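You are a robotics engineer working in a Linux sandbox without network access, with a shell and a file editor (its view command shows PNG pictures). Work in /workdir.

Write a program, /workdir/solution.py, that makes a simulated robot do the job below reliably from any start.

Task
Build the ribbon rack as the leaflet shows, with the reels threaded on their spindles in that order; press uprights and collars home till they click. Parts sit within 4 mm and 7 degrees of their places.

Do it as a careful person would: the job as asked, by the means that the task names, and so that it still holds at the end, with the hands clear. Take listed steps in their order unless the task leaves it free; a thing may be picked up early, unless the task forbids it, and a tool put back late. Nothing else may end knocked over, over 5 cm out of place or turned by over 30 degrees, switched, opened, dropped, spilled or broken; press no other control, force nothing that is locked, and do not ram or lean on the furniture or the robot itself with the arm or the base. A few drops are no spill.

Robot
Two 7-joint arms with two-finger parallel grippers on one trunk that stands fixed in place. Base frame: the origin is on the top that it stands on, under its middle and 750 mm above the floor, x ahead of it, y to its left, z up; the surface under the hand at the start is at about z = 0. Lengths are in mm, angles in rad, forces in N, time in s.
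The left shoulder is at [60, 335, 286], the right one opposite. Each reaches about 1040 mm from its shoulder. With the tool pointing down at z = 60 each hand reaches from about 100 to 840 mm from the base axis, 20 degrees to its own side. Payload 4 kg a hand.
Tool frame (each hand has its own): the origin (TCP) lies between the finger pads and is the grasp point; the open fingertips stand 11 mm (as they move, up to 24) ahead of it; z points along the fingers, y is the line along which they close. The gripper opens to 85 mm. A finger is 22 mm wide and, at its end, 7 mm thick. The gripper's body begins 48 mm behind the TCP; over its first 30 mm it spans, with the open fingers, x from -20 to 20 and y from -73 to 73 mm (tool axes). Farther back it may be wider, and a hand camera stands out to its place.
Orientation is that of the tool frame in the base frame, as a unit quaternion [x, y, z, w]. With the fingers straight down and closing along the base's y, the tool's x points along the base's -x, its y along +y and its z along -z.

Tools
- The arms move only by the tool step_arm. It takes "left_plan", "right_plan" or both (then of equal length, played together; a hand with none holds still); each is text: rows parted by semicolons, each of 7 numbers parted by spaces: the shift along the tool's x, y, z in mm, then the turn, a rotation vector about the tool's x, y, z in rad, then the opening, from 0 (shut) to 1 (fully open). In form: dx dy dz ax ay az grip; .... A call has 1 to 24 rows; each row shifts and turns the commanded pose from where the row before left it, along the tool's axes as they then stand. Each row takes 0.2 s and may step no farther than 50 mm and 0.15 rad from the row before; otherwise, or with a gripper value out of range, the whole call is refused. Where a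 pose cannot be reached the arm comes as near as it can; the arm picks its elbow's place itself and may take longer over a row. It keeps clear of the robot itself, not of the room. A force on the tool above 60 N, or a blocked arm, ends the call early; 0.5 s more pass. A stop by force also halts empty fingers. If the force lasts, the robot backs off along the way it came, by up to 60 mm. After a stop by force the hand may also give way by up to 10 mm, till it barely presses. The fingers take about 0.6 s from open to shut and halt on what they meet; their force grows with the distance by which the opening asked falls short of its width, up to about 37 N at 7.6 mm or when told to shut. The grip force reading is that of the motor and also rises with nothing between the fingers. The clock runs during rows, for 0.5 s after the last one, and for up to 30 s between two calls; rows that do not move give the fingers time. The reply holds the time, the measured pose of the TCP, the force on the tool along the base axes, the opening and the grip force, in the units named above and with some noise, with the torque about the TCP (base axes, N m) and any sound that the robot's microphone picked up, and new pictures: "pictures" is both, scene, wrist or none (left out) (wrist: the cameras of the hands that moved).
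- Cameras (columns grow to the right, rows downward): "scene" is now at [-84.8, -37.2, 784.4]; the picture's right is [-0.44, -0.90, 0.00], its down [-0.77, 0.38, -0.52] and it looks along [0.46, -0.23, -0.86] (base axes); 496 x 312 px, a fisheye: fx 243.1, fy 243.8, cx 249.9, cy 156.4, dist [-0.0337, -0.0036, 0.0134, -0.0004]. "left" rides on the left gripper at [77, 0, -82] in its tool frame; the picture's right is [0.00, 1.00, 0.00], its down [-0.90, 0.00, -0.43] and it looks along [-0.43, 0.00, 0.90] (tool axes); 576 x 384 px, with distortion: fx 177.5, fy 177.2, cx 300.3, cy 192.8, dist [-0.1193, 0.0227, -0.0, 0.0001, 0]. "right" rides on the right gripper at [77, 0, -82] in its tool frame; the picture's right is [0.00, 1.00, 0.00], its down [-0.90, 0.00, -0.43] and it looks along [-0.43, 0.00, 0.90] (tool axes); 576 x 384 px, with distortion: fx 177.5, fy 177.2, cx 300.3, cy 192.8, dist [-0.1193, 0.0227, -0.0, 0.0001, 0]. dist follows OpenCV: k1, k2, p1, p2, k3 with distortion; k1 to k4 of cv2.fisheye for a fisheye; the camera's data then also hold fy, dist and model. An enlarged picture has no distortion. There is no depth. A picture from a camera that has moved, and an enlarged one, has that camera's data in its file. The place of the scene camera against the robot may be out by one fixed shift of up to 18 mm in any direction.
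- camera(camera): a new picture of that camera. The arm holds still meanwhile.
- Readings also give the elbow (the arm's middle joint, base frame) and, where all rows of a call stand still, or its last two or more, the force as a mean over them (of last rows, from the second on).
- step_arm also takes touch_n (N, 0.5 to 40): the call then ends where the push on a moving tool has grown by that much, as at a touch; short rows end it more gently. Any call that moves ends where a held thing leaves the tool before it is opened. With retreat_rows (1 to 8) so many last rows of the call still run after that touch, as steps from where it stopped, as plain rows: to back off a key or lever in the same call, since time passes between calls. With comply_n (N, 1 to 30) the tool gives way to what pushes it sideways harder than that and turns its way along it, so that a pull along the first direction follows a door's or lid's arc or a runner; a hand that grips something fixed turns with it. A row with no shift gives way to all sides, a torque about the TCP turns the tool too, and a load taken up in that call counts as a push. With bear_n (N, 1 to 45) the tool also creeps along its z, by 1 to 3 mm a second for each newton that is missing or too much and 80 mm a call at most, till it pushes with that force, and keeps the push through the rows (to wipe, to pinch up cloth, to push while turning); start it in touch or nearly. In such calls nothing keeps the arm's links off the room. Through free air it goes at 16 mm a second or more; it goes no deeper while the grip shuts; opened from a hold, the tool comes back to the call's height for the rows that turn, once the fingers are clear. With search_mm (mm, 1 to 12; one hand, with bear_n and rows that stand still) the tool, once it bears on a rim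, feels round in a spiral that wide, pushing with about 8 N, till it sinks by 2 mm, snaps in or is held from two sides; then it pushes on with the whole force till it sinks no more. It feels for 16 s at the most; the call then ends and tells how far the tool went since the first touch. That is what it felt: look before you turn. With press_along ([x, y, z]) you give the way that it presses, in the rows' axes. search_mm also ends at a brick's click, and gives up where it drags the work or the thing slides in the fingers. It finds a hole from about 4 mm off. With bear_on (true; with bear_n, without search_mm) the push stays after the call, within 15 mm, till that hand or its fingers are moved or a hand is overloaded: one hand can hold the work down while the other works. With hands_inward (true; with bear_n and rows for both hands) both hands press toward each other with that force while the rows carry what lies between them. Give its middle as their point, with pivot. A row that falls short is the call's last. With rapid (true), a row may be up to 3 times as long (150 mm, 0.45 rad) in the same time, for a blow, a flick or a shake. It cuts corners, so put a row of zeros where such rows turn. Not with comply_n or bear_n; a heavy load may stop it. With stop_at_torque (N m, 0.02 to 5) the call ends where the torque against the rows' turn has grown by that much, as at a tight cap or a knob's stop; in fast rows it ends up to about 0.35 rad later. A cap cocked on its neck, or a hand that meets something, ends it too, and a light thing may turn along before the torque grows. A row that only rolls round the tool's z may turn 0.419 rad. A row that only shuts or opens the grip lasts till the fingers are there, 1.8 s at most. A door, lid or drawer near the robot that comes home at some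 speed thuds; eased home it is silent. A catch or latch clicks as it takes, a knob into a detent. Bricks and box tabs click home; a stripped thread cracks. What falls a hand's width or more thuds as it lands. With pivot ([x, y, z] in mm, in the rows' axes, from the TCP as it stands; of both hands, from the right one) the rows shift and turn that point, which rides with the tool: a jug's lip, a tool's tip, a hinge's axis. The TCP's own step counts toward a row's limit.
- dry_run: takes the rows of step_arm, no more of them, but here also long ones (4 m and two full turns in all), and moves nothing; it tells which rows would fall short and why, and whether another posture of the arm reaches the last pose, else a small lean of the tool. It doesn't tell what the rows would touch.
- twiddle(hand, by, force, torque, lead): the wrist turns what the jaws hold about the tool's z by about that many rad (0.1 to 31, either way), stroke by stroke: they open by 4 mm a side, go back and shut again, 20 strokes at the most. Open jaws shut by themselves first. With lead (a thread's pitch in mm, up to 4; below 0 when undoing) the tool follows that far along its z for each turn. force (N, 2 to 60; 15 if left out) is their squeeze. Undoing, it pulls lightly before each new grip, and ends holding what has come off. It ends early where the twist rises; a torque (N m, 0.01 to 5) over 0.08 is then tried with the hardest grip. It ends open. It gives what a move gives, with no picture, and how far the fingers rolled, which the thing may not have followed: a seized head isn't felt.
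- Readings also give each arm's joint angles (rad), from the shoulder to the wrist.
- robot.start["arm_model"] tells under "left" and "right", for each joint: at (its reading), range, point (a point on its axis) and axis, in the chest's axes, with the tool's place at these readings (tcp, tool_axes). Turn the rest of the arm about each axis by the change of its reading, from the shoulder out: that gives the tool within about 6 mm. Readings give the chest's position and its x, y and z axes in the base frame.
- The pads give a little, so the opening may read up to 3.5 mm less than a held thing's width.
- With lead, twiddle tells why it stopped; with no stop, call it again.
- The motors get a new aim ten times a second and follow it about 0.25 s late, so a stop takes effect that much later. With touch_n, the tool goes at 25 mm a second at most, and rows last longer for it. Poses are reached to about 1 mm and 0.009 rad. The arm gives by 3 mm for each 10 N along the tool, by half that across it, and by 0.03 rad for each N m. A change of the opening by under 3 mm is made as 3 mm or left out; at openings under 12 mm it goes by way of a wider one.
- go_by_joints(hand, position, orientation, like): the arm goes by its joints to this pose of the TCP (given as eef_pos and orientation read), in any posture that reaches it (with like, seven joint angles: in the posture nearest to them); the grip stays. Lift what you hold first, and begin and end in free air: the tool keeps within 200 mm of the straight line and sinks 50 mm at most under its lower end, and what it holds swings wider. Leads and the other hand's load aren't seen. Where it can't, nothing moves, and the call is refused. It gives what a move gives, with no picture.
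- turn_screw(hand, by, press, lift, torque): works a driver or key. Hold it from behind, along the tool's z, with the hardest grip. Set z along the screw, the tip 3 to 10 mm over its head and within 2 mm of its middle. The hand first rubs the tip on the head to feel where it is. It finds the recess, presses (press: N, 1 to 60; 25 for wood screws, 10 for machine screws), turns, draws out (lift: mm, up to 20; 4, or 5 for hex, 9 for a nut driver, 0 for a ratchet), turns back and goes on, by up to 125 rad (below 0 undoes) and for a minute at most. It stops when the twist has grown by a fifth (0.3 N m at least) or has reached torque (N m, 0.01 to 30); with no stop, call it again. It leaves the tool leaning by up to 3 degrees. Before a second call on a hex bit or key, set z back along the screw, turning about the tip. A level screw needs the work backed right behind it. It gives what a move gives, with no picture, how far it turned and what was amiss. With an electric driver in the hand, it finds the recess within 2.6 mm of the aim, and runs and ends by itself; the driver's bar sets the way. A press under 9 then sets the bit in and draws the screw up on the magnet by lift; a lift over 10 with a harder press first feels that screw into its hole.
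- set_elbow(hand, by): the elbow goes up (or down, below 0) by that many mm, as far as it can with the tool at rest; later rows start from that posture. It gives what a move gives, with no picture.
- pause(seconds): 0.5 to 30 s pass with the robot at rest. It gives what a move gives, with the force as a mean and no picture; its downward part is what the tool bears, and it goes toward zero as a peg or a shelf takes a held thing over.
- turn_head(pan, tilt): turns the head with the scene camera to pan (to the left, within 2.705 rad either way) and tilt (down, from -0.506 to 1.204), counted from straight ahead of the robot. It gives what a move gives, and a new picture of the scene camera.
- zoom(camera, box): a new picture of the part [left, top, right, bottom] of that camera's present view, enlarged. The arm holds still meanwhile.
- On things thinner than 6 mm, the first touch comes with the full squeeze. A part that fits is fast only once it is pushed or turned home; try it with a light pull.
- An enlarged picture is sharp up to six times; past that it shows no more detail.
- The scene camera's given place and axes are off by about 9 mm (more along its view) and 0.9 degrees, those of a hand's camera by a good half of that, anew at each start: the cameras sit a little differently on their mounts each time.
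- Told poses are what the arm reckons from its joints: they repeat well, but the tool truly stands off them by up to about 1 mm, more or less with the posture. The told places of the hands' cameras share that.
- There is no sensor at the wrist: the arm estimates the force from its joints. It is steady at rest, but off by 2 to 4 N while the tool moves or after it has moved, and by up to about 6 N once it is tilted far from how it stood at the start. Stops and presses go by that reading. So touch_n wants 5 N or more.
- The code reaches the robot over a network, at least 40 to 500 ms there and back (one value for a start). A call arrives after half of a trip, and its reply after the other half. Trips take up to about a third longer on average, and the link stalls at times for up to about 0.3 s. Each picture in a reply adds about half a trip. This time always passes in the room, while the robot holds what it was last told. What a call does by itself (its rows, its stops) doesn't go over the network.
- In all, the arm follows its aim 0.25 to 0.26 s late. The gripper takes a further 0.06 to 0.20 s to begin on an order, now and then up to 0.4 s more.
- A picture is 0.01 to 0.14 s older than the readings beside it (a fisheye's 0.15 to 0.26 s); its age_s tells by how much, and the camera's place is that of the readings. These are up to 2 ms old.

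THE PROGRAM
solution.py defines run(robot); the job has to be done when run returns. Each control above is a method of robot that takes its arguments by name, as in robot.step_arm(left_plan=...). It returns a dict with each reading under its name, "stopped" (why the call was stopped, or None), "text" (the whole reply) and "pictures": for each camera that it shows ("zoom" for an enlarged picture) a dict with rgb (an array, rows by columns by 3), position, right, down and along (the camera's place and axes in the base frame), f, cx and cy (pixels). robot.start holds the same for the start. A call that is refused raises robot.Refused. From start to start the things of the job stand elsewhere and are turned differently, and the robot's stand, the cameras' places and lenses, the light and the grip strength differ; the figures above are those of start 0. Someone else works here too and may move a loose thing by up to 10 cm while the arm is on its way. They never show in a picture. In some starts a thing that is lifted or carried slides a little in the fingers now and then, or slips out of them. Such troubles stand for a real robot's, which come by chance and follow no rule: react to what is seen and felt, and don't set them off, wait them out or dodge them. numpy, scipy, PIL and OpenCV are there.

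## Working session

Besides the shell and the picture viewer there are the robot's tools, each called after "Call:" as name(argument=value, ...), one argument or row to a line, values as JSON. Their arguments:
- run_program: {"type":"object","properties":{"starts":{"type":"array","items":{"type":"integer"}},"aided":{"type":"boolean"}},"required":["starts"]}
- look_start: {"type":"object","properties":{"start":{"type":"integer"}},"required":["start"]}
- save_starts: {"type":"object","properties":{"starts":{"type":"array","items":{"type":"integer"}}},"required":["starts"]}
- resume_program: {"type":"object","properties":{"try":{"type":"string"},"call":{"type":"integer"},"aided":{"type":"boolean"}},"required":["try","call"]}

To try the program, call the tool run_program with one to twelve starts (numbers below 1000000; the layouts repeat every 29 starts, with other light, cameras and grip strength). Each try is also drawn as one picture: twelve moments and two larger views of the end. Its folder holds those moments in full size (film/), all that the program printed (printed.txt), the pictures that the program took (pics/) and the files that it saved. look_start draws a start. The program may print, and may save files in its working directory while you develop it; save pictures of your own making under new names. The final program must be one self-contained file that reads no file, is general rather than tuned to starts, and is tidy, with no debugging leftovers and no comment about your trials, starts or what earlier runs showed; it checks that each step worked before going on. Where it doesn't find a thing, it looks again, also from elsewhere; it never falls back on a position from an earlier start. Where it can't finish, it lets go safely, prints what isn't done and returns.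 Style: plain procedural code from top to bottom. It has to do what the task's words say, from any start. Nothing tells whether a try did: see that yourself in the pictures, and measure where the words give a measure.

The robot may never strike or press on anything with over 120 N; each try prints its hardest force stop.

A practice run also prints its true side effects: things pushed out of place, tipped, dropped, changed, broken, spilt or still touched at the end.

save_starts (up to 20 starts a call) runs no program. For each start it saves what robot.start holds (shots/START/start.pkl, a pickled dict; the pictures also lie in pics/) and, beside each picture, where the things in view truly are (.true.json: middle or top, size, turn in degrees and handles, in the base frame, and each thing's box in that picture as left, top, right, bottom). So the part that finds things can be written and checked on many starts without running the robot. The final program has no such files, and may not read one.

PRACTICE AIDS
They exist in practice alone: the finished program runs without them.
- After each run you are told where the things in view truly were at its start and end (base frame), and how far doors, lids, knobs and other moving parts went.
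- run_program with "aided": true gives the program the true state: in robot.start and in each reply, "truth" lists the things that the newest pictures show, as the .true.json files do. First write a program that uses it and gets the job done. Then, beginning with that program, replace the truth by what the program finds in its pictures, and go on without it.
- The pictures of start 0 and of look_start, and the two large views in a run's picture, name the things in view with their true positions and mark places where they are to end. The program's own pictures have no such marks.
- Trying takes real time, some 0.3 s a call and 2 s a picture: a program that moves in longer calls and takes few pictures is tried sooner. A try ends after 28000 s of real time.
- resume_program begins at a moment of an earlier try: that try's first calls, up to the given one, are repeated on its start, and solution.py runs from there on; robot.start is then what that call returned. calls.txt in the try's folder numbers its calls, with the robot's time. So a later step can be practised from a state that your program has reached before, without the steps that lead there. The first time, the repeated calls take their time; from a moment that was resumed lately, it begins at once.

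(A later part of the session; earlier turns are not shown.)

```bash
cd /workdir; cat src/e_handle.py src/f_steps.py
```

```text
# ---------------------------------------------------------------- choosing grips

def round_grip(part, height, pitch, beyond):
    """Fingers across a round part at this height, pitched off its axis, with the tips so far beyond that axis."""
    return pose((0, 0, height)) @ downward(0, pitch) @ pose((0, 0, beyond - fingertip(grip_width(part))))


def edge_grip(face, pitch, y, side):
    """Fingers on the tenon and the horns of an upright with this face up; the pads' lowest corners are at this y."""
    cos, sin = np.cos(np.radians(pitch)), np.sin(np.radians(pitch))
    along, up = np.array([-face * cos, sin, 0]), np.array([face * sin, cos, 0])
    return pose((-5.3 * face, y, 23) + 11 * up - fingertip(70) * along, np.c_[side * up, np.cross(along, side * up), along])


def upright_grips(part):
    if is_flat(part):
        return [(abs(pitch - 25) / 5, edge_grip(np.sign(part['pose'][2, 0]), pitch, y, side))
                for pitch, y in ((15, -20), (30, -17.5), (45, -11.6)) for side in (1, -1)]
    spots = {(18, 66): 0, (55, 70): 8, (-28, 25): 10, (20, 15): 12, (58, 20): 12}
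    return [(spots[spot] + abs(pitch) / 5 + cost, pose((0, *spot)) @ spun(X, pitch) @ downward(yaw))
            for spot in spots for pitch in range(-75, 166, 15) for cost, yaw in ((0, 90), (6, -90))]


def grips_of(part):
    """Ways to hold the part: cost, and the tool's pose in the part's axes."""
    kind = part['kind']
    if kind == 'upright':
        return upright_grips(part)
    if is_disc(part) and abs(part['pose'][2, 2]) < 0.7:
        return [(pitch / 10, round_grip(part, 0, pitch, 3)) for pitch in (35, 45, 55)]
    if is_disc(part):
        best, depth = 0 if kind == 'collar' else 27, part['shape']['high'][2] - 1.5
        return [(abs(pitch - best) / 2 + less ** 2, round_grip(part, 0, pitch, (depth - less - 11 * np.sin(lean)) / np.cos(lean)))
                for pitch, lean in ((0, 0), (14, 0.244), (27, 0.471)) for less in (0, 1.5, 3)
                if depth - less - 11 * np.sin(lean) > -1]
    heights, pitches, depths = {
        'spindle': ({50: 0, 75: 1, 105: 4}, {-55: 0, -63: 1, -72: 3, 55: 25, 100: 20, 125: 20}, {8: 0, 5: 2, 2: 6}),
        'bar': ({0: 0, -22: 3, 22: 3, -40: 6, 40: 6}, {60: 1, 90: 0, 120: 1}, {6: 0, 4: 2, 2.5: 5}),
    }.get(kind, ({72: 0, 58: 3, 90: 4}, {72: 0, 85: 1, 60: 3, 48: 8, 110: 6, 130: 12, -72: 8, -110: 6, -130: 12},
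                 {18: 0, 13: 8, 8: 20, 4: 35}))
    return [(heights[height] + pitches[pitch] + depths[depth], round_grip(part, height, pitch, depth))
            for height, pitch, depth in product(heights, pitches, depths)]


def spins_of(part, step):
    """The turns that leave the part as it is."""
    flips = (0, 180) if is_disc(part) or part['kind'] == 'bar' else (0,)
    angles = (0,) if part['kind'] == 'upright' else range(0, 360, step)
    return [spun(Z, angle) @ spun(X, flip) for flip in flips for angle in angles]


def awkwardness(hand, tool):
    """A cost for stretching far and for leaning the tool; infinite where the pose is out of the question."""
    stretch = np.linalg.norm(placed(tool, (0, 0, -309)) - STATE['shoulders'][hand])
    lean = angle_between(tool[:3, 2], -Z)
    return np.inf if stretch > 726 or lean > 88 else (max(0, stretch - 660) / 20) ** 2 + lean / 20


def tightness(room):
    return np.inf if room < 1 else max(0, 7 - room) ** 2


def backed(tool, by):
    return tool @ pose((0, 0, -by))


def varied(ways):
    """The ways, cheapest first, without those that differ little from a cheaper one."""
    chosen = []
    for cost, tool in sorted(ways, key=lambda way: way[0]):
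        if all(gap(tool, other)[1] > 20 for _, other in chosen):
            chosen.append((cost, tool))
    return chosen


def opening_for(part, tool):
    """How far the fingers open to come to this pose on the part, less where it is tight; and the room that leaves."""
    path, ways = [backed(tool, by) for by in (0, 12, 35, 70)], []
    for spare in (SPARE_OPENING, TIGHT_OPENING):
        ways.append((grip_width(part) + spare, clearance(path, grip_width(part) + spare, None, (), 5)))
        if ways[-1][1] > 2:
            break
    return max(ways, key=lambda way: way[1])


def ways_to_take(hand, part, grip):
    """Tool poses with this grip on the part, each with its cost."""
    ways = []
    for spin in spins_of(part, 15 if abs(part['pose'][2, 2]) > 0.7 else 5):
        tool = part['pose'] @ spin @ grip
        cost = awkwardness(hand, tool) + gap(HANDS[hand]['aim'], tool)[1] / 90
        if cost < np.inf:
            room = clearance([tool, shifted(tool, 20 * Z)], grip_width(part), None, [part['name']], 7)
            cost += tightness(room if room < 1 else min(room, 1.4 * opening_for(part, tool)[1]))
        if cost < np.inf:
            ways.append((cost, tool))
    return varied(ways)


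def stops_in(tool, place):
    """The corners of the tool's path from the entry above a place to this pose, at which the part sits in it."""
    on = place['on']['pose']
    return [on @ move @ inverse(on) @ tool for move in place['way']] + [tool]


def way_in(tool, place, step=3.0):
    stops = stops_in(tool, place)
    return stops[:1] + [frame for a, b in zip(stops, stops[1:]) for frame in between(a, b, step)]


def way_out(tool, place):
    return between(tool, backed(tool, 60) if place['seat'][2, 2] < 0.5 else stops_in(tool, place)[0], 11)


def ways_to_put(hand, part, in_hand, place):
    """Tool poses that put the part in its place, with any spin about its axis, each with its cost."""
    ways, width = [], grip_width(part)
    for spin in spins_of(part, 15 if place['seat'][2, 2] > 0.5 else 5):
        tool = place['on']['pose'] @ place['seat'] @ spin @ inverse(in_hand)
        cost = awkwardness(hand, tool) + awkwardness(hand, stops_in(tool, place)[0]) / 4
        if cost < np.inf:
            room = clearance([tool] + way_out(tool, place)[::2], width + TIGHT_OPENING, None, [part['name']], 7)
            cost += tightness(room if room < 1 else clearance(way_in(tool, place, 12), width, None, [part['name']], room))
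        if cost < np.inf:
            ways.append((cost, tool))
    return sorted(ways, key=lambda way: way[0])


def lookout_for(tool, place):
    """Beside the entry, so that the held part does not hide its place from the camera."""
    return shifted(stops_in(tool, place)[0], -place['aside'] * unit(tool[:3, 0] * (1, 1, 0)))


def can_carry(hand, joints, start, tool, place, opening, load):
    found = route(hand, joints, start, lookout_for(tool, place), opening, load)
    return found is not None and follow(hand, found[1], way_in(tool, place, 30)) is not None


def choose_grip(part, place, hands):
    """The hand and its pose on the part that get the part to its place with the most room and ease."""
    width, arrivals = grip_width(part), {}
    queue = [(8 * rank + cost + 3, hand, grip, None, None) for rank, hand in enumerate(hands) for cost, grip in grips_of(part)]
    for _ in range(700):
        if not queue:
            break
        queue.sort(key=lambda option: -option[0])
        cost, hand, grip, take, put = queue.pop()
        if take is None:
            takes = ways_to_take(hand, part, grip)[:8]
            puts = varied(ways_to_put(hand, part, inverse(grip), place)) if takes else []
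            queue += [(cost - 3 + a + b + gap(take, put)[1] / 90, hand, grip, take, put) for a, take in takes for b, put in puts]
            continue
        lifted, key = shifted(take, LIFT * Z), (hand, take.tobytes())
        if key not in arrivals:
            found = route(hand, reading(hand, 'joint angles'), HANDS[hand]['aim'], backed(take, 70), opening_for(part, take)[0], None)
            arrivals[key] = found and follow(hand, found[1], between(backed(take, 70), take) + between(take, lifted))
        if arrivals[key] is not None:
            part['hand'] = hand
            fits = can_carry(hand, arrivals[key], lifted, put, place, width, (part['shape'], inverse(grip)))
            del part['hand']
            if fits:
                return hand, inverse(part['pose']) @ take
    raise NoWay(f"there is no way to get the {part['name']} to its place")
# ---------------------------------------------------------------- taking and putting

def place_on(on, seat, way, entered, aside=0, click=False):
    """A seat in another part, the way to it as moves off the seat, and from how far above it on a part counts as being in."""
    return {'on': on, 'seat': seat, 'way': way, 'entered': entered, 'aside': aside, 'click': click, 'clicks': STATE['clicks']}


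def free_place(frame):
    return dict(place_on(PARTS['tray'], inverse(PARTS['tray']['pose']) @ frame, [pose(LIFT * Z)], LIFT), free=True)


def free_places(part):
    """Some places on the bench where the part can rest in a handy way: the roomiest and nearest first.

    An upright is stood on its back edge, from where it can be taken by its faces.
    """
    middle, width, places = middle_of(part['shape']), grip_width(part), []
    if part['kind'] == 'upright':
        lying, grip, width = spun(X, -90), pose((0, 18, 66)) @ spun(X, 30) @ downward(90), 12
    elif is_disc(part):
        lying, grip = pose(), round_grip(part, 0, 0, 0)
    else:
        tilt, pitch = (95, -55) if part['kind'] == 'spindle' else (90, -90)
        lying, grip = spun(Y, tilt), round_grip(part, middle[2], pitch, 0)
    lying = lying @ pose(-middle)
    lying = shifted(lying, (MAT_TOP + 1 - placed(lying, part['shape']['skin'])[:, 2].min()) * Z)
    hole = (PARTS['tray']['pose'] @ stand_seats()[0])[:3, 3]
    for x, y, yaw in product(range(-390, 360, 25), range(-110, 101, 25), range(0, 360, 45)):
        frame = bench_axes() @ pose((x, y, 0)) @ spun(Z, yaw) @ lying
        cost = min(awkwardness(hand, backed(frame @ grip, 70)) for hand in HANDS)
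        if cost < 4 and distance_to(dict(part, pose=frame), [hole], 60) > 55:
            room = clearance([shifted(frame @ grip, 8 * Z)], width + SPARE_OPENING, (part['shape'], inverse(grip)), [part['name']], 30)
            if room > 10:
                corners = outline_of(dict(part, pose=frame))
                step = np.ptp(ground_under(corners + 8 * np.sign(corners - corners.mean(0))))
                places.append((np.hypot(*(frame[:2, 3] - (centre_of(part)[:2] + hole[:2]) / 2)) / 15 + cost + min(step, 8) - room, frame))
    return [free_place(frame) for _, frame in sorted(places, key=lambda place: place[0])[:60:3]]


def approach(part, place, hands):
    """Brings an open hand close to the part, and measures where that lies. Returns the hand and its grip."""
    for _ in range(3):
        hand, grip = choose_grip(part, place, hands)
        planned = part['pose'] @ grip
        park(other_hand(hand))
        set_opening(hand, opening_for(part, planned)[0])
        if not travel(hand, backed(planned, 70)):
            raise Trouble(f"there is no way to the {part['name']}")
        views = [snap_part(hand, part)]
        if part['on'] is PARTS['tray']:
            check_part(part['on'], views)
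        if not check_part(part, views):
            raise Trouble(f"the {part['name']} is not where it was")
        distance, angle = gap(planned, part['pose'] @ grip)
        if distance < 4 and angle < 4:
            break
    return hand, grip


def pick_up(part, place, hands):
    """Takes the part so that it can go to its place. Returns the hand."""
    hand, grip = approach(part, place, hands)
    tool, opening = backed(part['pose'] @ grip, -1.5 if part.pop('missed', False) else 0), opening_now(hand)
    go_straight(hand, backed(tool, 35))
    left = feel_to(hand, tool)
    if left > 5:
        go_straight(hand, backed(tool, 70))
        raise Trouble(f"something is in the way of the {part['name']}")
    if left > 1:
        tool = backed(tool, left + 0.5)
        go_straight(hand, tool)
    set_opening(hand, 0)
    if not grips(hand, part):
        part['missed'] = not is_disc(part)
        set_opening(hand, opening)
        go_straight(hand, backed(tool, 70))
        raise Trouble(f"the fingers missed the {part['name']}")
    HANDS[hand]['held'] = part
    seats = [] if part['on'] is None else [(part['on'], inverse(part['on']['pose']) @ part['pose'])]
    seats += [] if 'free' in place else [(place['on'], place['seat'])]
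    part.update(hand=hand, in_hand=inverse(tool) @ part['pose'], on=None, taken_from=(part['pose'], part['on']), seats=seats)
    go_straight(hand, shifted(tool, LIFT * Z), 6)
    return hand


def let_go(hand, on):
    part = HANDS[hand]['held']
    set_opening(hand, grip_width(part) + TIGHT_OPENING)
    HANDS[hand]['held'] = None
    release(part, on)


def carry_to(hand, place):
    """Carries the held part to the entry of its place. Returns the tool's pose with the part home, or None."""
    part, width = HANDS[hand]['held'], grip_width(HANDS[hand]['held'])
    ways = ways_to_put(hand, part, part['in_hand'], place)
    for _, tool in sorted(ways, key=lambda way: way[0] + gap(HANDS[hand]['aim'], way[1])[1] / 90):
        if can_carry(hand, reading(hand, 'joint angles'), HANDS[hand]['aim'], tool, place, width, load_of(hand)):
            travel(hand, lookout_for(tool, place))
            return tool
    return None


def line_up(hand, place):
    """Carries the held part to its place and measures both. Returns the tool's pose with the part home."""
    part = HANDS[hand]['held']
    for _ in range(3):
        tool = carry_to(hand, place)
        if tool is None:
            raise Trouble(f"there is no way to carry the {part['name']}")
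        seat = inverse(place['on']['pose']) @ tool @ part['in_hand']
        if not check_held(hand):
            raise Trouble(f"the {part['name']} lies badly in the fingers")
        if not check_part(place['on'], [snap_part(hand, place['on'])]):
            raise Trouble(f"the {place['on']['name']} is not where it was")
        measured = place['on']['pose'] @ seat @ inverse(part['in_hand'])
        if gap(measured, tool)[0] < 6 and gap(measured, tool)[1] < 4:
            break
    return measured


def short_of(hand, tool):
    return reading(hand, 'eef_pos')[2] - tool[2, 3]


def tap_for_hole(hand, tool, entered):
    """Gets the foot of the held spindle from the top of the stand into the hole. Returns whether it is in.

    A picture tells well in which direction the foot lies, and the top that it touches tells how far away.
    """
    state, part = HANDS[hand], HANDS[hand]['held']
    seat = tool @ part['in_hand']
    if not check_held(hand):
        return False
    sight = part['pose'][:3, 3] - (tool_pose(hand) @ state['mount'] @ state['correction'])[:3, 3]
    touching = shifted(part['pose'], sight * (seat[2, 3] + FLANGE_LOW - part['pose'][2, 3]) / sight[2])
    tool = seat @ inverse(touching) @ tool_pose(hand)
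    for offset in (0, 1.6, -1.6, 3.2, -3.2):
        goal = shifted(tool, offset * unit(sight * (1, 1, 0)))
        rise(hand, FLANGE_LOW + 4 - short_of(hand, goal))
        go_exactly(hand, shifted(goal, (FLANGE_LOW + 4) * Z))
        if feel_to(hand, goal, 10) < entered:
            return True
    return False


def circle_for_hole(hand, tool, entered):
    """Feels round in spirals for as long as the held part sinks. Returns whether it is in."""
    state, before = HANDS[hand], np.inf
    while entered < short_of(hand, tool) < before - 2:
        before = short_of(hand, tool)
        play(hand, [state['aim']] * 3, bear_n=9, search_mm=4, press_along=(-state['aim'][2, :3]).tolist())
        state['aim'] = shifted(tool_pose(hand), -max(0, reading(hand, 'wrist_force')[2]) / 2 * Z)
        feel_to(hand, shifted(state['aim'], -short_of(hand, tool) * Z), 9)
    return short_of(hand, tool) <= entered


def tip_into(hand, tool, place):
    """Dips the back end of a tenon into its slot, draws it to the slot's end, and levels it. Returns whether it is in."""
    for offset in (0, 1.2, -1.2, 0, 2.4, -2.4):
        above, dipped, drawn, level, home = stops_in(shifted(tool, offset * place['on']['pose'][:3, 0]), place)
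        go_exactly(hand, above)
        if feel_to(hand, dipped) < 3:
            play(hand, between(HANDS[hand]['aim'], drawn, 1.5) + between(drawn, level, 2))
            if feel_to(hand, home, 11) < place['entered']:
                return True
            break
    rise(hand, 22 - short_of(hand, tool))
    return False


def lower_into(hand, tool, place):
    """Lowers the held part into its place, and feels for the hole if it meets the rim. Returns whether it is in."""
    state, path, entered = HANDS[hand], way_in(tool, place), place['entered']
    go_exactly(hand, path[0])
    play(hand, path[1:], touch_n=6)
    if short_of(hand, tool) > entered:
        play(hand, [frame for frame in path if frame[2, 3] < state['aim'][2, 3]] or path[-1:], touch_n=11)
    feel_for_hole = tap_for_hole if state['held']['kind'] == 'spindle' else circle_for_hole
    if short_of(hand, tool) <= entered or feel_for_hole(hand, tool, entered):
        return True
    rise(hand, 3)
    play(hand, [frame for frame in path[::-1] if short_of(hand, frame) < -2] or [state['aim']])
    return False


def press(hand, most):
    """Pushes down harder and harder, till it clicks or up to this force."""
    start, clicks = tool_pose(hand), STATE['clicks']
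    aim = HANDS[hand]['aim']
    for _ in range(14):
        aim = shifted(aim, -np.clip((most + 2 - reading(hand, 'wrist_force')[2]) / 2, 1, 4) * Z)
        if play(hand, between(HANDS[hand]['aim'], aim, 2.5) + [aim]) or STATE['clicks'] > clicks:
            break
        if reading(hand, 'wrist_force')[2] > most or reading(hand, 'eef_pos')[2] < start[2, 3] - 10:
            break
    go_straight(hand, shifted(HANDS[hand]['aim'], (reading(hand, 'eef_pos')[2] - HANDS[hand]['aim'][2, 3]) * Z), 6)


def press_from_above(hand, part, place):
    """Presses a part home with the fingertips on top of it, unless it stands too high to be in its place."""
    if part['kind'] == 'upright':
        opening, spot = 0, pose((0, LOWER_NOTCH[0] - 1, 58))
    else:
        opening, spot = 12, pose((0, 0, 5))
    tool = pointed(pose(placed(part['pose'] @ spot, (0, 0, fingertip(opening))), HANDS[hand]['aim'][:3, :3]), -Z)
    rise(hand, 55 if part['kind'] == 'upright' else 30)
    set_opening(hand, opening)
    if travel(hand, shifted(tool, 25 * Z)):
        if feel_to(hand, shifted(tool, -3 * Z)) < place['entered'] + 4:
            press(hand, 52)
        go_straight(hand, shifted(tool, 30 * Z))


def carry(part, place, hands):
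    """Takes the part to its place and lets go of it there. Returns the hand."""
    hand = pick_up(part, place, hands)
    insert = tip_into if part['kind'] == 'upright' else lower_into
    if not any(insert(hand, line_up(hand, place), place) for _ in range(3)):
        raise Trouble(f"the {part['name']} does not go in")
    if part['kind'] == 'upright' and STATE['clicks'] == place['clicks']:
        press(hand, 22)
    let_go(hand, place['on'])
    part['pose'] = place['on']['pose'] @ place['seat']
    play(hand, way_out(HANDS[hand]['aim'], place))
    if place['on']['kind'] in ('base', 'rack'):
        check_part(place['on'], [snap_part(hand, place['on'])])
    if not place['click'] and not (check_part(part, [snap_part(hand, part)]) and sits_in(part, place)):
        lose(part)
        raise Trouble(f"the {part['name']} does not sit right")
    return hand


def put(part, place, hands):
    """Gets the part into its place, and makes sure by the click or by a look that it sits there."""
    if not (part['on'] is place['on'] if place['click'] else sits_in(part, place)):
        hands = [carry(part, place, hands)] * 2
    part['on'] = place['on']
    for hand in hands:
        if place['click'] and STATE['clicks'] == place['clicks']:
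            park(other_hand(hand))
            press_from_above(hand, part, place)
    if place['click'] and STATE['clicks'] == place['clicks']:
        part['on'] = None
        raise Trouble(f"the {part['name']} did not click")
    return part


def sits_in(part, place):
    seat = place['on']['pose'] @ place['seat']
    askew = min(angle_between((part['pose'] @ spin)[:3, 2], seat[:3, 2]) for spin in spins_of(part, 360))
    return gap(part['pose'], seat)[0] < 5 and askew < 6


def set_down(hand):
    """Lowers the held part till it rests, lets go of it, and draws the hand away."""
    part = HANDS[hand]['held']
    skin = placed(part['pose'], part['shape']['skin'])
    goal = shifted(HANDS[hand]['aim'], -max(0, (skin[:, 2] - ground_under(skin)).min() + 2) * Z)
    if feel_to(hand, goal) > 5:
        feel_to(hand, goal, 10)
    let_go(hand, None)
    part['pose'] = settled(part, Z)
    play(hand, between(HANDS[hand]['aim'], backed(HANDS[hand]['aim'], 70)))


def lay_down(hand, places):
    """Sets the held part down on the first of these places that it can get to, or else right below."""
    for place in places:
        if carry_to(hand, place) is not None:
            check_held(hand)
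            carry_to(hand, place)
            break
    set_down(hand)


@contextmanager
def as_if_at(part, frame):
    """For planning: the part has this pose for the while."""
    real, part['pose'] = part['pose'], frame
    try:
        yield
    finally:
        part['pose'] = real


def cost_to_take(part):
    return min([cost + way[0] for cost, grip in grips_of(part) for hand in HANDS for way in ways_to_take(hand, part, grip)],
               default=np.inf)


def lay_aside(part, goal=None):
    """Lays the part on a free place of the bench; with a goal, on one from where it can get there."""
    places = free_places(part) if cost_to_take(part) < np.inf else []
    for place in places:
        with suppress(NoWay):
            if goal is not None:
                choose_grip(part, place, tuple(HANDS))
                with as_if_at(part, place['on']['pose'] @ place['seat']):
                    choose_grip(part, goal, tuple(HANDS))
            return lay_down(pick_up(part, place, tuple(HANDS)), [place, *places])
    raise NoWay(f"there is no way to lay the {part['name']} aside")


def strokes(part):
    """Ways to roll or slide a lying part to where it can be taken: cost, hand, the tool's pose on it, and the move."""
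    skin, axis, found = placed(part['pose'], part['shape']['skin']), part['pose'][:3, 2], []
    top = skin.mean(0) + (fingertip(0) + (grip_width(part) / 2 if part['shape']['rods'] else 6)) * Z
    across = np.degrees(np.arctan2(axis[1], axis[0])) + 90
    for bearing, length in product(range(0, 360, 180 if part['shape']['rods'] else 90), (14, 28)):
        move = placed(spun(Z, across + bearing), length * X)
        if all(distance_to(other, skin + move + Z) > 0 for other in PARTS.values() if other is not part):
            with as_if_at(part, shifted(part['pose'], move)):
                cost = cost_to_take(part) + length
            for hand, yaw in product(HANDS, range(0, 360, 90)):
                tool = shifted(downward(across + yaw), top)
                if clearance([tool, shifted(tool, move), shifted(tool, 2 * move)], 0, None, [part['name']]) > 2:
                    found.append((cost + awkwardness(hand, tool) + yaw % 180 / 20, hand, tool, move))
    return sorted([stroke for stroke in found if stroke[0] < np.inf], key=lambda stroke: stroke[0])


def drag(part):
    """Draws a part that is hemmed in a little aside, with the shut fingertips on top of it."""
    gearing = {'upright': 1.0, 'bar': 1.5}.get(part['kind'], 1.9)      # what rolls goes less far than the hand
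    for _, hand, tool, move in strokes(part):
        park(other_hand(hand))
        set_opening(hand, 0)
        if travel(hand, shifted(tool, LIFT * Z)):
            if 1 < feel_to(hand, shifted(tool, -6 * Z)) < 12:
                play(hand, between(HANDS[hand]['aim'], shifted(HANDS[hand]['aim'], gearing * move), 2.5), bear_n=8)
                HANDS[hand]['aim'], part['pose'] = tool_pose(hand), shifted(part['pose'], move)
            return rise(hand, 2 * LIFT)
    raise Trouble(f"the {part['name']} cannot be taken")


def make_way(part, goal):
    """Lays the part where it is easier to take; if it is hemmed in, a neighbour goes instead, or it is dragged."""
    skin = placed(part['pose'], part['shape']['skin'])
    loose = [other for other in PARTS.values()
             if other is not part and other['on'] is None and is_small(other) and distance_to(other, skin, 40) < 30]
    for each in [part] + sorted(loose, key=lambda other: distance_to(other, skin, 40)):
        with suppress(NoWay):
            return lay_aside(each, goal if each is part else None)
    return drag(part)


def put_back(hand):
    """Gets rid of the held part: an upright goes back into its slot, anything else is laid down."""
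    part = HANDS[hand]['held']
    frame, on = part['taken_from']
    place = dict(free_place(frame), entered=6)
    if part['kind'] == 'upright' and on is not None and carry_to(hand, place) is not None:
        check_held(hand)
        is_in = lower_into(hand, frame @ inverse(part['in_hand']), place)
        set_down(hand)
        part['on'] = on if is_in else None
    else:
        lay_down(hand, ([place] if on is None else []) + free_places(part))


def free_hands():
    """Sets down what the hands hold, and takes them up out of the work."""
    for hand, state in HANDS.items():
        for _ in range(2):
            try:
                if state['held'] is not None:
                    put_back(hand)
                rise(hand, 200 - state['aim'][2, 3])
                break
            except Trouble as trouble:
                print(f'While clearing the hands: {trouble}.')


def attempt(step, *details):
    """Does the step, and takes stock anew whenever that goes wrong. Returns what the step returns."""
    for _ in range(6):
        try:
            return step(*details)
        except Trouble as trouble:
            print(f'Looking again: {trouble}.')
            free_hands()
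            take_stock()
    return step(*details)


def fill(place, names, hands):
    """Puts one of these like parts in the place, making way for that if need be. Returns the part."""
    known = [PARTS[name] for name in names if name in PARTS]
    if not known:
        raise Trouble(f'the {names[0]} is not to be seen')
    seat = place['on']['pose'] @ place['seat']
    known = [part for part in known if part['on'] is place['on'] and gap(part['pose'], seat)[0] < 20] or known
    for _ in range(3):
        for part in known:
            with suppress(NoWay):
                return put(part, place, hands)
        make_way(known[0], place)
        for hand in HANDS:
            park(hand)
    return put(known[0], place, hands)
```

```bash
cd /workdir; cat src/b_motion.py src/d_look.py; grep -n "def colour_spot" -A16 src_022/db_search.py; cat t20.py
```

```text
# ---------------------------------------------------------------- the arms

def reading(hand, what):
    return np.array(STATE['reply'][f'{hand}_{what}'], float)


def tool_pose(hand):
    return pose(reading(hand, 'eef_pos'), Rotation.from_quat(reading(hand, 'orientation')).as_matrix())


def other_hand(hand):
    return 'left' if hand == 'right' else 'right'


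def arm_at(hand, joints):
    """Tool pose, Jacobian and the joints' places for these joint angles."""
    model = STATE['arms'][hand]
    axes, shift, points, lines = np.eye(3), STATE['chest'], np.empty((7, 3)), np.empty((7, 3))
    for i, angle in enumerate(joints - model['at']):
        points[i], lines[i] = axes @ model['point'][i] + shift, axes @ model['axis'][i]
        axes = axes @ turn(model['axis'][i] * angle)
        shift = points[i] - axes @ model['point'][i]
    tool = pose(axes @ model['tcp'] + shift, axes @ model['tool_axes'].T)
    return tool, np.vstack([np.cross(lines, tool[:3, 3] - points).T, 300 * lines.T]), points


def follow(hand, joints, path):
    """The joint angles at the end of the path, taking least steps as the arm does; None where it would fall short."""
    low, high = STATE['arms'][hand]['range'].T
    spare = np.array([0.1, 0.1, 0.1, 0.2, 0.1, 0.05, 0.08])
    low, high = np.minimum(low + spare, joints - 0.01), np.maximum(high - spare, joints + 0.01)
    for goal in path:
        for _ in range(8):
            tool, jacobian, points = arm_at(hand, joints)
            error = np.r_[goal[:3, 3] - tool[:3, 3], 300 * cv2.Rodrigues(goal[:3, :3] @ tool[:3, :3].T)[0].ravel()]
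            if np.linalg.norm(error) < 3:
                break
            step = jacobian.T @ np.linalg.solve(jacobian @ jacobian.T + 4 * np.eye(6), error)
            joints = joints + step * min(1, 0.2 / np.abs(step).max())
        else:
            return None
        if (joints < low).any() or (joints > high).any() or not links_clear(hand, points):
            return None
    return joints


def links_clear(hand, points):
    """Whether upper arm, forearm and wrist keep off the table, the tall things and the trunk."""
    t = np.linspace(0, 1, 8)[:, None]
    links = np.vstack([points[a] + t * (points[b] - points[a]) for a, b in ((2, 3), (3, 5), (5, 6))])
    if links[:, 2].min() < 110 or np.hypot(links[:, 0] + 40, links[:, 1]).min() < 170:
        return False
    low = links[links[:, 2] < 340]
    return not len(low) or all(distance_to(part, low, 70) > 58 for part in PARTS.values()
                               if part['shape']['high'][2] > 100 and 'hand' not in part)


def between(start, goal, step=20.0, degrees=6.0, round_turns=0):
    """Poses from start (left out) to goal on a straight line; round_turns adds whole turns about the tool's z."""
    swung = pointed(start, goal[:3, 2])
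    swing = turn_of(swung[:3, :3] @ start[:3, :3].T)
    roll = np.radians(yaw_of(inverse(swung) @ goal)) + 2 * np.pi * round_turns
    way = goal[:3, 3] - start[:3, 3]
    count = int(max(np.linalg.norm(way) / step, np.degrees(np.hypot(roll, np.linalg.norm(swing))) / degrees)) + 1
    return [pose(start[:3, 3] + way * t, turn(swing * t) @ start[:3, :3] @ turn(roll * t * Z))
            for t in np.arange(1, count + 1) / count]


def clearance(path, opening, load=None, ignore=(), enough=25.0):
    """Least distance of the hand, and of a load (shape, pose in the tool), to the table and the parts on a path.

    Fingertips have to come close to what they pick from, so room above table, mats and base counts fourfold.
    """
    skin = hand_shape(round(opening))['skin']
    if load is not None:
        skin = np.vstack([skin, placed(load[1], load[0]['skin'])])
    path = np.array(path)
    points = (skin @ path[:, :3, :3].transpose(0, 2, 1) + path[:, None, :3, 3]).reshape(-1, 3)
    least = min(enough, 4 * points[:, 2].min())
    for part in PARTS.values():
        if least > 0 and part['name'] not in ignore and 'hand' not in part:
            corners = outline_of(part)
            close = points[points[:, 2] < corners[:, 2].max() + least]
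            close = close[((close[:, :2] > corners[:, :2].min(0) - least) & (close[:, :2] < corners[:, :2].max(0) + least)).all(1)]
            least = min(least, distance_to(part, close, least) * (4 if part['kind'] in ('mat', 'tray', 'base') else 1))
    return least


def load_of(hand):
    part = HANDS[hand]['held']
    return None if part is None else (part['shape'], part['in_hand'])


def grips(hand, part):
    return abs(reading(hand, 'gripper_width') + 1.5 - grip_width(part)) < 4.5


def take_reply(reply):
    STATE['reply'] = reply
    for hand, state in HANDS.items():
        if state['held'] is not None:
            state['held']['pose'] = tool_pose(hand) @ state['held']['in_hand']
    if any(line.startswith('heard') and ('snap' in line or 'click' in line) for line in reply['text'].splitlines()):
        STATE['clicks'] += 1
    return reply['stopped']


def play(hand, path, **options):
    """Runs the poses as rows. Returns why it was stopped, or None."""
    state = HANDS[hand]
    size = -(-len(path) // -(-len(path) // 24))
    for first in range(0, len(path), size):
        start, rows = state['aim'], []
        for frame in path[first:first + size]:
            step = move_between(state['aim'], frame).reshape(2, 3) @ state['axes']
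            rows.append(' '.join(f'{v:.5f}' for v in (*step.ravel(), state['grip'])))
            state['aim'], state['axes'] = frame, state['axes'] @ turn(step[1])
        stopped = take_reply(STATE['robot'].step_arm(**{f'{hand}_plan': ';'.join(rows)}, **options))
        if stopped and 'touch_n' in options:
            way = unit(state['aim'][:3, 3] - start[:3, 3])
            state['aim'] = shifted(state['aim'], way * (way @ (reading(hand, 'eef_pos') - state['aim'][:3, 3])))
        elif stopped or 'out of reach' in STATE['reply']['text']:
            state['aim'], state['axes'], stopped = tool_pose(hand), tool_pose(hand)[:3, :3], stopped or 'out of reach'
        part = state['held']
        if part is not None and state['grip'] == 0 and not grips(hand, part):
            state['held'] = None
            lose(part)
            raise Trouble(f"the {part['name']} slipped out")
        if stopped and 'held thing left' in stopped:
            reached = np.argmin([sum(gap(state['aim'], frame)) for frame in path])
            return play(hand, between(state['aim'], path[reached]) + path[reached + 1:], **options)
        if stopped:
            return stopped
    return None


def wait(hand, rows=1):
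    play(hand, [HANDS[hand]['aim']] * rows)


def set_opening(hand, opening):
    HANDS[hand]['grip'] = min(1.0, opening / 85)
    wait(hand, 3)
    return float(reading(hand, 'gripper_width'))


def go_straight(hand, goal, step=20.0):
    stopped = play(hand, between(HANDS[hand]['aim'], goal, step))
    if stopped:
        raise Trouble(f'the {hand} hand was stopped: {stopped}')


def rise(hand, by):
    """Goes straight up, as far as it can."""
    if by > 1:
        play(hand, between(HANDS[hand]['aim'], shifted(HANDS[hand]['aim'], by * Z)))


def go_exactly(hand, goal):
    """Goes straight to the goal, and makes up for what the arm falls short by."""
    go_straight(hand, goal)
    if gap(tool_pose(hand), goal)[0] > 0.7:
        HANDS[hand]['aim'] = tool_pose(hand)
        go_straight(hand, goal)


def feel_to(hand, goal, force=6.0, step=3.0):
    """Goes straight to the goal, or till the tool touches. Returns how much of the way is left."""
    way = unit(goal[:3, 3] - HANDS[hand]['aim'][:3, 3])
    step = max(step, min(10.0, gap(HANDS[hand]['aim'], goal)[0] / 23))
    play(hand, between(HANDS[hand]['aim'], goal, step), touch_n=force)
    return way @ (goal[:3, 3] - reading(hand, 'eef_pos'))


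def route(hand, joints, start, goal, opening, load):
    """A low free path up, across and down from start to goal, and the joint angles there; or None."""
    at_ends = clearance([start, goal], opening, load)
    lowest = max(start[2, 3], goal[2, 3])
    for round_turns in (0, 1, -1):
        if len(between(start, goal, 1e3, 10, round_turns)) > 38:
            continue
        for height in [None, *np.arange(lowest, max(lowest, 380) + 1, 25)]:
            first, second = (frame if height is None else shifted(frame, (height - frame[2, 3]) * Z) for frame in (start, goal))
            across = between(first, second, 28, 7.5, round_turns)
            needed = min(16, at_ends - 0.5) if len(across) < 4 else 16
            if all(clearance(across[i::4], opening, load) > needed for i in range(min(4, len(across)))):
                path = [*between(start, first), *across, *between(second, goal)]
                path = [frame for before, frame in zip([start] + path, path) if max(gap(before, frame)) > 1e-3] or [goal]
                arrival = follow(hand, joints, path)
                if arrival is not None and clearance(path, opening, load) > min(5, at_ends - 1):
                    return path, arrival
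                if arrival is None and (height is not None and height > lowest + 60):
                    break
    return None


def opening_now(hand):
    state = HANDS[hand]
    return float(reading(hand, 'gripper_width')) if state['held'] is not None else 85 * state['grip']


def travel(hand, goal):
    """Goes to the goal through free air. Returns False, without moving, where there is no way."""
    state = HANDS[hand]
    found = route(hand, reading(hand, 'joint angles'), state['aim'], goal, opening_now(hand), load_of(hand))
    if found is None:
        return False
    stopped = play(hand, found[0])
    if stopped:
        raise Trouble(f'the {hand} hand was stopped: {stopped}')
    if gap(tool_pose(hand), goal)[0] > 1.2 or gap(tool_pose(hand), goal)[1] > 0.5:
        state['aim'] = tool_pose(hand)
        go_straight(hand, goal)
    return True


def park(hand):
    """Takes the hand aside, and gives the arm its usual posture again: elbow up and a little out."""
    state, side = HANDS[hand], 1 if hand == 'left' else -1
    goal = shifted(downward(side * 90), (440, side * 560, HIGH))
    if gap(state['aim'], goal)[0] < 5 or state['held'] is not None:
        return
    if not travel(hand, goal) and not travel(hand, pointed(pose(goal[:3, 3], state['aim'][:3, :3]), -Z)):
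        rise(hand, HIGH - state['aim'][2, 3])
    stopped = take_reply(STATE['robot'].go_by_joints(
        hand=hand, position=goal[:3, 3].tolist(), orientation=Rotation.from_matrix(goal[:3, :3]).as_quat().tolist(),
        like=[-1.15, 0.5, -0.85, 1.4, 0.38, 1.48, 1.75]))
    state['aim'] = tool_pose(hand) if stopped else goal
    state['axes'] = state['aim'][:3, :3]
    if stopped:
        raise Trouble(f'the {hand} arm was stopped: {stopped}')
# ---------------------------------------------------------------- looking

def lookout(point, distance, yaw, slant=0.0, pitch=0.0):
    """The tool's pose at which the camera sees the point at this distance, slant degrees towards the fingers."""
    frame, slant = downward(yaw, pitch), np.radians(slant)
    return shifted(frame, point - placed(frame, (77 - distance * np.sin(slant), 0, distance * np.cos(slant) - 82)))


def snap_part(hand, part, margin=14.0):
    """An enlarged picture of as much of the part as the hand's camera can see from where it stands."""
    state = HANDS[hand]
    wide = dict(view_of(hand, state['lens'], tool_pose(hand), reading(hand, 'gripper_width')), told=tool_pose(hand) @ state['mount'])
    edges = edges_in(wide, part, part['pose'])
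    return snap(hand, placed(part['pose'], edges[:, :3]) if len(edges) > 20 else outline_of(part), margin)


def calibrate(hand):
    """Looks at the base from all round to learn how the camera truly sits on the hand."""
    base, side = PARTS['base'], 1 if hand == 'left' else -1
    middle, views = placed(base['pose'], (0, 0, BASE_TOP)), []
    for yaw, distance, slant in ((0, 330, 8), (0, 215, 8), (90, 235, 8), (180, 215, 8), (180, 330, 8), (250, 280, 8),
                                 (135, 290, 0), (45, 290, 0), (90, 350, 0), (215, 350, 0)):
        goal = lookout(middle, distance, side * yaw, slant)
        if clearance([goal], 85) > 18 and travel(hand, goal):
            views.append(snap(hand, outline_of(base), 14))
            if len(views) >= 6 and fit_camera(hand, base, views):
                return
    if not fit_camera(hand, base, views):
        raise Trouble(f'the {hand} camera does not see the base well')


def heights_of(part, frame):
    """How high each point of the part's skin lies above the large things; a step close beside it does not count."""
    skin = placed(frame, part['shape']['skin'])
    return skin[:, 2] - np.min([ground_under(skin + (x, y, 0)) for x, y in ((2, 0), (-2, 0), (0, 2), (0, -2))], 0)


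def resting(part, frame, ray):
    """The pose at which the part would rest on the large things, found by tilting it and sliding it along the ray."""
    for _ in range(3):
        skin = placed(frame, part['shape']['skin'])
        middle = skin.mean(0)
        ways = np.array([unit(frame[:3, 2] * (1, 1, 0))] if part['kind'] != 'upright' and abs(frame[2, 2]) < 0.7 else [X, Y])
        lifts = np.c_[np.ones(len(skin)), (skin - middle) @ ways.T]
        move = linprog(np.eye(len(ways) + 1)[0], -lifts, heights_of(part, frame), bounds=[(None, None)] + [(-0.1, 0.1)] * len(ways)).x
        frame = pose(middle + move[0] * ray, turn(np.cross(move[1:] @ ways, Z))) @ pose(-middle) @ frame
    return frame


def proof_for(part):
    """The share of the part's edges that has to show; the shiny bar shows few against the wood that it sits in."""
    return GOOD_FIT - 0.12 * (part['kind'] == 'bar' and part['on'] is not None)


def refit(part, views, reach=8.0):
    """Fits a resting part anew, close to where it is thought to be. Returns its pose and the share borne out."""
    kind, frame = part['kind'], part['pose']
    if not is_small(part):
        firm = freedom((20, 20, 0.5), (0.15, 0.15, 10))
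        guesses = near(frame, reach, 2 + reach / 60, np.arange(-reach / 4, reach / 4 + 1, 2))
    elif kind == 'upright' and part['on'] is not None:
        firm, guesses = freedom((10, 10, 1), (0.01, 0.01, 5)), near(frame, reach, yaws=(-2, 0, 2))
    elif part['on'] is PARTS['tray'] and kind != 'bar':
        firm, leans = freedom((0.7, 0.7, 0.01), 2), np.linspace(-0.05, 0.05, 11)
        guesses = [pointed(frame, (x, y, 1)) for x in leans for y in leans]
    else:
        firm, guesses = freedom((10, 10, 3), (4, 4, 5)), near(frame, reach, yaws=(-2, 0, 2), heights=(-4, 0, 4))
    frame, share = best_fit(part, views, firm, [frame] + best_guesses(part, views, guesses))
    if part['shape']['rods'] and kind != 'collar' and abs(frame[2, 2]) < 0.7:
        frame, share = best_fit(part, views, firm, [frame @ pose((0, 0, z)) for z in (0, -9, -6, -3, 3, 6, 9)], 2.0)
    if is_disc(part) or abs(frame[2, 2]) < 0.7:
        ray = np.mean([line_of_sight(view, part) for view in views], 0)
        rest = resting(part, frame, ray) if part['on'] is None else part['pose']
        rest, rest_share = fit(part, views, freedom((10, 10, 0.2), (0.15, 0.15, 5)), 3.0, rest)
        still_seated = part['on'] is not None and rest_share > proof_for(part) + 0.04
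        if still_seated or (rest_share > share - 0.1 and rest[2, 3] > frame[2, 3] - 12):
            return rest, rest_share
        if part['on'] is None:
            frame = shifted(frame, max(0, -heights_of(part, frame).min()) * ray)
    return frame, share


def check_part(part, views):
    """Whether the views show the part about where it is thought to be; if so, its pose is put right.

    A part that is hard to see from here, but is found in its place time and again, needs less and less proof.
    """
    frame, share = refit(part, views)
    if share < proof_for(part) - 0.1 * part['doubts']:
        part['doubts'] = min(3, part['doubts'] + 1)
        return False
    move_part(part, frame)
    part['doubts'] = 0
    return True


def fit_held(part, view, slide):
    """Fits a held part that has slid by about so much along its axis, and may have swung or cocked in the fingers."""
    tool, guess = view['tool'], part['pose'] @ pose((0, 0, slide))
    pad = tool @ pose((0, 0, fingertip(grip_width(part)) - 10))
    across = unit(np.cross(Y, part['in_hand'][:3, 2]))
    square = {'upright': 0.01, 'spindle': 0.6, 'bar': 0.6}.get(part['kind'], 4)
    cocks = [spun(across, angle) for angle in (range(-9, 10, 3) if square > 1 else [0])]
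    slips = np.array([pad @ pose((x, 0, z)) @ spun(Y, angle) for x in range(-10, 11, 2) for z in range(-6, 17, 2)
                      for angle in range(-24, 25, 3)])[:, None] @ np.array(cocks) @ inverse(pad) @ guess
    firm = freedom((4, 0.7, 4), (square, 5, square), tool[:3, :3], pad[:3, 3] - guess[:3, 3])
    return best_fit(part, [view], firm, [guess] + best_guesses(dict(part, pose=guess), [view], slips, 1.0, 5, 3), 2.0)


def check_held(hand):
    """Measures how the part lies in the fingers. Returns whether that worked."""
    part = HANDS[hand]['held']
    frame, share = fit_held(part, snap_part(hand, part, 10), 0)
    if share < 0.8 and part['shape']['rods'] and not is_disc(part):
        view = snap_part(hand, part, 40)
        slid = max((fit_held(part, view, slide) for slide in range(-64, 65, 16)), key=lambda found: found[1])
        frame, share = slid if slid[1] > share + 0.05 else (frame, share)
    if share < (0.76 if part['kind'] in ROLLS else GOOD_FIT - 0.1):
        return False
    part['pose'], part['in_hand'] = frame, inverse(tool_pose(hand)) @ frame
    return True
137:def colour_spot(view, colours):
138-    """How well the view shows these colours close together, leaflet aside, and where that is on the bench."""
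139-    small = cv2.resize(view['rgb'], None, fx=1 / 6, fy=1 / 6, interpolation=cv2.INTER_AREA)
140-    points = on_plane(view, 6 * np.argwhere(np.ones(small.shape[:2]))[:, ::-1] + 2.5, 30)
141-    free = np.ones(len(points))
142-    if 'leaflet' in PARTS:
143-        free[hidden_by(PARTS['leaflet']['shape'], PARTS['leaflet']['pose'], points, eye_pose(view)[:3, 3], 0)] = 0
144-    maps = [cv2.GaussianBlur(colour_match(small, colour) ** 3 * free.reshape(small.shape[:2]), (0, 0), 6) for colour in colours]
145-    score = np.prod(maps, 0)
146-    return score.max(), points[score.argmax()]
147-
148-
149-def coloured_guesses(part, views, view):
150-    """The poses of threaded reels, along the line on which this view shows their colours, that suit the views best."""
151-    spot, reels = colour_spot(view, THREADED[part['kind']])[1], THREADED[part['kind']]
152-    middle = np.mean([reel_seat(colour)[:3, 3] for colour in reels], 0)
153-    frames = [pose(spot + (eye_pose(view)[:3, 3] - spot) * t - middle) for t in np.linspace(0, 0.3, 12)]
"""colour search for fallen rolls on recorded rounds"""
exec(open('/workdir/offc.py').read())
ims=[]
for a in sys.argv[1:]:
    run,kind,call=a.split(':');load(run);kind=[k for k in THREADED if k.endswith(kind) or k.startswith(kind)][0]
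    for c in [c for c in cases('round') if c['calls']>int(call)][:2]:
        V=restore(c);PARTS.pop(kind,None);p=new_part(kind,kind,pose());t=time.time()
        sc=[colour_spot(v,THREADED[kind]) for v in V];order=np.argsort([-s[0] for s in sc])
        v=V[order[0]];spot=sc[order[0]][1]
        W=[w for w in V if in_sight(w,spot[None]+(0,0,100))[0] or ((pixels(w,spot)>0)&(pixels(w,spot)<(576,384))).all()]
        G=coloured_guesses(p,W,v);t1=time.time()-t
        cs=colour_share(p,W,np.array(G))
        p['pose'],s=fit_fallen(p,W,G)
        print(a,np.array([s[0]**(1/len(THREADED[kind])) for s in sc]),len(W),'col',cs,'fit',round(s,2),colour_share(p,W,p['pose'][None]),centre_of(p).round(),p['pose'][:3,2],f'{t1:.1f} {time.time()-t:.1f}s')
        u=pixels(v,centre_of(p)).astype(int).clip((150,100),(426,284))
        ims+=[draw(v,[dict(p,pose=f)])[u[1]-100:u[1]+100,u[0]-150:u[0]+150] for f in (G[0],p['pose'])]
sheet(ims,4)
```

```bash
cd /workdir; grep -n "^def \|^@" src/c_vision.py src/da_survey.py; grep -n "def colour_match" -A42 src/c_vision.py; cat t30.py; ls; ls tries | tail -25
```

```text
src/c_vision.py:3:def camera_of(picture):
src/c_vision.py:8:def eye_pose(view):
src/c_vision.py:12:def pixels(view, points):
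src/c_vision.py:17:def snap(hand, points, margin=12.0):
src/c_vision.py:35:def view_of(hand, picture, tool, opening):
src/c_vision.py:41:def suited(view, part):
src/c_vision.py:54:def outline_of(part):
src/c_vision.py:59:def sample(image, spots):
src/c_vision.py:67:def in_sight(view, points, but=None):
src/c_vision.py:79:@lru_cache(maxsize=None)
src/c_vision.py:80:def fingers_shape(opening):
src/c_vision.py:84:def edges_from(eye, shape, frame):
src/c_vision.py:99:def edges_in(view, part, frame):
src/c_vision.py:105:def edge_offsets(view, points, directions, reach):
src/c_vision.py:123:def edge_terms(view, part, frame, edges, reach):
src/c_vision.py:135:def chroma(hue, saturation):
src/c_vision.py:139:def colour_match(rgb, colour):
src/c_vision.py:144:def colour_share(part, views, frames):
src/c_vision.py:159:def nudged(frame, move):
src/c_vision.py:163:def jolted(part, frames, count, shift, degrees):
src/c_vision.py:172:def move_between(start, end):
src/c_vision.py:176:def freedom(shift, degrees, axes=np.eye(3), pivot=(0, 0, 0)):
src/c_vision.py:185:def fit(part, views, firm, reach=4.0, guess=None):
src/c_vision.py:209:def edge_field(image, blur):
src/c_vision.py:218:def across_doubled(along):
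src/c_vision.py:223:def distinct(part, frames, count, apart):
src/c_vision.py:232:def best_guesses(part, views, guesses, blur=1.5, count=3, apart=4.0):
src/c_vision.py:250:def best_fit(part, views, firm, guesses, reach=3.0):
src/c_vision.py:254:def near(frame, reach=8.0, step=2.0, yaws=(0,), heights=(0,)):
src/c_vision.py:261:def line_of_sight(view, part):
src/c_vision.py:267:def look_alikes(part, ray):
src/c_vision.py:283:def above_ground(part, frames):
src/c_vision.py:295:def fit_loose(part, views, ray):
src/c_vision.py:304:def fit_camera(hand, part, views):
src/da_survey.py:3:def on_plane(view, spots, height):
src/da_survey.py:10:def matches(view, shape, turns, height, scale, count, apart):
src/da_survey.py:36:def find_flat(kind, views, height, yaws, spins=(0,)):
src/da_survey.py:56:def bench_axes():
src/da_survey.py:62:def find_leaflet(views):
src/da_survey.py:75:def look_down(spot, regions, height=HIGH, margin=0):
src/da_survey.py:90:def tile(spot, y, width, depth):
src/da_survey.py:94:def find_bench():
src/da_survey.py:110:def look_round(again):
139:def colour_match(rgb, colour):
140-    hsv = cv2.cvtColor(rgb.reshape(-1, 1, 3) / 255, cv2.COLOR_RGB2HSV).reshape(rgb.shape)
141-    return np.exp(-np.abs((chroma(hsv[..., 0], hsv[..., 1]) - chroma(*COLOURS[colour][:2])) / 0.25) ** 2)
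142-
143-
144-def colour_share(part, views, frames):
145-    """For each of these poses of threaded reels: how well the views show every reel's colour where that would be."""
146-    reels, shown, agreed = THREADED[part['kind']], 1.0, 0.0
147-    for view, colour in product(views, reels):
148-        heights = reel_seat(colour)[2, 3] + 1 + np.array([[-0.25], [0.25]]) * reel_width(colour)
149-        eyes = np.einsum('nij,ni->nj', frames[:, :3, :3], eye_pose(view)[:3, 3] - frames[:, :3, 3]) - heights.mean() * Z
150-        bearings = np.arctan2(eyes[:, 1], eyes[:, 0])[:, None, None] + np.array([-0.9, 0, 0.9])
151-        local = np.stack(np.broadcast_arrays(26 * np.cos(bearings), 26 * np.sin(bearings), heights), -1).reshape(-1, 6, 3)
152-        spots = pixels(view, local @ frames[:, :3, :3].transpose(0, 2, 1) + frames[:, None, :3, 3])
153-        weight = ((spots > 0) & (spots < view['rgb'].shape[1::-1])).all(-1) * (1 - unit(eyes)[:, 2:] ** 2) / len(reels)
154-        agreed += (weight * colour_match(sample(view['rgb'], spots), colour)).sum(1)
155-        shown += weight.sum(1)
156-    return agreed / shown
157-
158-
159-def nudged(frame, move):
160-    return pose(frame[:3, 3] + move[:3], turn(move[3:]) @ frame[:3, :3])
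161-
162-
163-def jolted(part, frames, count, shift, degrees):
164-    """So many poses of the part, each one of these with a random jolt about its middle."""
165-    random, middle = np.random.default_rng(0), pose(middle_of(part['shape']))
166-    frames = np.resize(frames, (count, 4, 4)) @ middle
167-    frames[:, :3, :3] = Rotation.from_rotvec(random.normal(0, np.radians(degrees), (count, 3))).as_matrix() @ frames[:, :3, :3]
168-    frames[:, :3, 3] += random.normal(0, shift, (count, 3))
169-    return frames @ inverse(middle)
170-
171-
172-def move_between(start, end):
173-    return np.r_[end[:3, 3] - start[:3, 3], turn_of(end[:3, :3] @ start[:3, :3].T)]
174-
175-
176-def freedom(shift, degrees, axes=np.eye(3), pivot=(0, 0, 0)):
177-    """How firmly a fit holds to its first guess: the spread along and about these axes, at a pivot off the origin."""
178-    spread = np.r_[np.broadcast_to(shift, 3), np.radians(np.broadcast_to(degrees, 3))]
179-    lever = np.eye(6)
180-    lever[:3, 3:] = np.cross(np.eye(3), pivot).T
181-    scaled = np.kron(np.eye(2), axes.T) @ lever / spread[:, None]
"""open roll on round views"""
exec(open('/workdir/offc.py').read())
load(sys.argv[1]);R=cases('round');ims=[]
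for r in sys.argv[2].split(','):
  for kind in [k for k in OPEN_ROLLS if OPEN_ROLLS[k][0]==sys.argv[3]][::-1]:
    views=restore(R[int(r)]);part=new_part('x',kind,pose());t=time.time();reels=THREADED[kind]
    G=coloured_guesses(part, views, max(views, key=lambda view: colour_spot(view, reels)[0]))
    frame,share=fit_fallen(part,views,G);p=dict(part,pose=frame)
    print(r,kind,colour_share(part,views,np.array(G)),round(share,2),colour_share(part,views,frame[None]),centre_of(p).round(),round(time.time()-t,1))
    for v in sorted(views,key=lambda v:-len(edges_in(v,p,frame)))[:2]:
        u=pixels(v,centre_of(p)).astype(int);im=np.pad(draw(v,[p]),((200,200),(200,200),(0,0)));ims.append(im[u[1]+100:u[1]+300,u[0]+80:u[0]+320])
sheet(ims,6)
dev.py
dev0.py
devdrop.py
devup.py
ed.py
ex.py
fk.py
ins.py
kin.py
lg.sh
lib0.py
m1.py
m2.py
meas.py
meas2.py
mk.py
mont.py
off.py
offc.py
pics
runs
sh.py
sh2.py
shots
showshots.py
sim.py
solution.py
src
src_020
src_022
start0
t1.py
t10.py
t11.py
t12.py
t13.py
t14.py
t15.py
t16.py
t17.py
t18.py
t19.py
t2.py
t20.py
t21.py
t22.py
t23.py
t24.py
t25.py
t26.py
t27.py
t28.py
t29.py
t3.py
t30.py
t4.py
t5.py
t6.py
t7.py
t8.py
t9.py
tab.pyls: cannot access 'tries': No such file or directory
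```

```bash
cd /workdir; ls runs | wc -l; ls runs | tail -3; for d in runs/*; do if [ -f $d/printed.txt ]; then if ! grep -q "test drop" $d/printed.txt; then grep -H "slipped out" $d/printed.txt | sed 's/printed.txt:Looking again://'; fi; fi; done; echo; grep -l "pop" runs/*/log.txt runs/*/*/log.txt 2>/dev/null; grep -h "pop" runs/*/log.txt | cut -c1-330
```

```text
77
023_start35
023_start40
023_start9
runs/016_start11/printed.txt:the upright 2 slipped out
runs/018_start12/ the upright 1 slipped out.
runs/019_start13/ the bar slipped out.
runs/019_start13/ the bar slipped out.
runs/019_start7/ the bar slipped out.
runs/019_start8/ the upper roll slipped out.
runs/020_start0/ the lower roll slipped out.
runs/020_start14/ the lower roll slipped out.
runs/020_start9/ the lower roll slipped out.
runs/022_start13/ the red slipped out.
runs/022_start5/ the upright 2 slipped out.
runs/022_start5/ the purple slipped out.
runs/022_start5/ the purple slipped out.
runs/022_start7/ the upper roll slipped out.
runs/023_start35/ the upright 2 slipped out.

runs/020_start9/log.txt
runs/022_start7/log.txt
  589 step_arm left 6r  t1259.6 p[475.2, -324.9, 117.6] e[ 0.7 -0.5  0.4] F[0.5, -1.6, 4.1] w0.0 q[ 1.   1.  -0.3  1.4  1.8  0.7 -2. ] heard: pop, thud, thud, thud stopped in row 6 (left hand): the held thing left the tool; the commanded pose is now the measured one
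  283 step_arm right 21r  t568.7 p[431.4, -151.3, 210.1] e[ 16.3 -59.6  50.3] F[-2.5, 0.5, 0.8] w0.0 q[-0.2  0.4 -0.8  1.8  0.3  0.9  0.7] heard: pop, thud, thud, thud, thud stopped in row 15 (right hand): the held thing left the tool; the commanded pose is now the measured one
```

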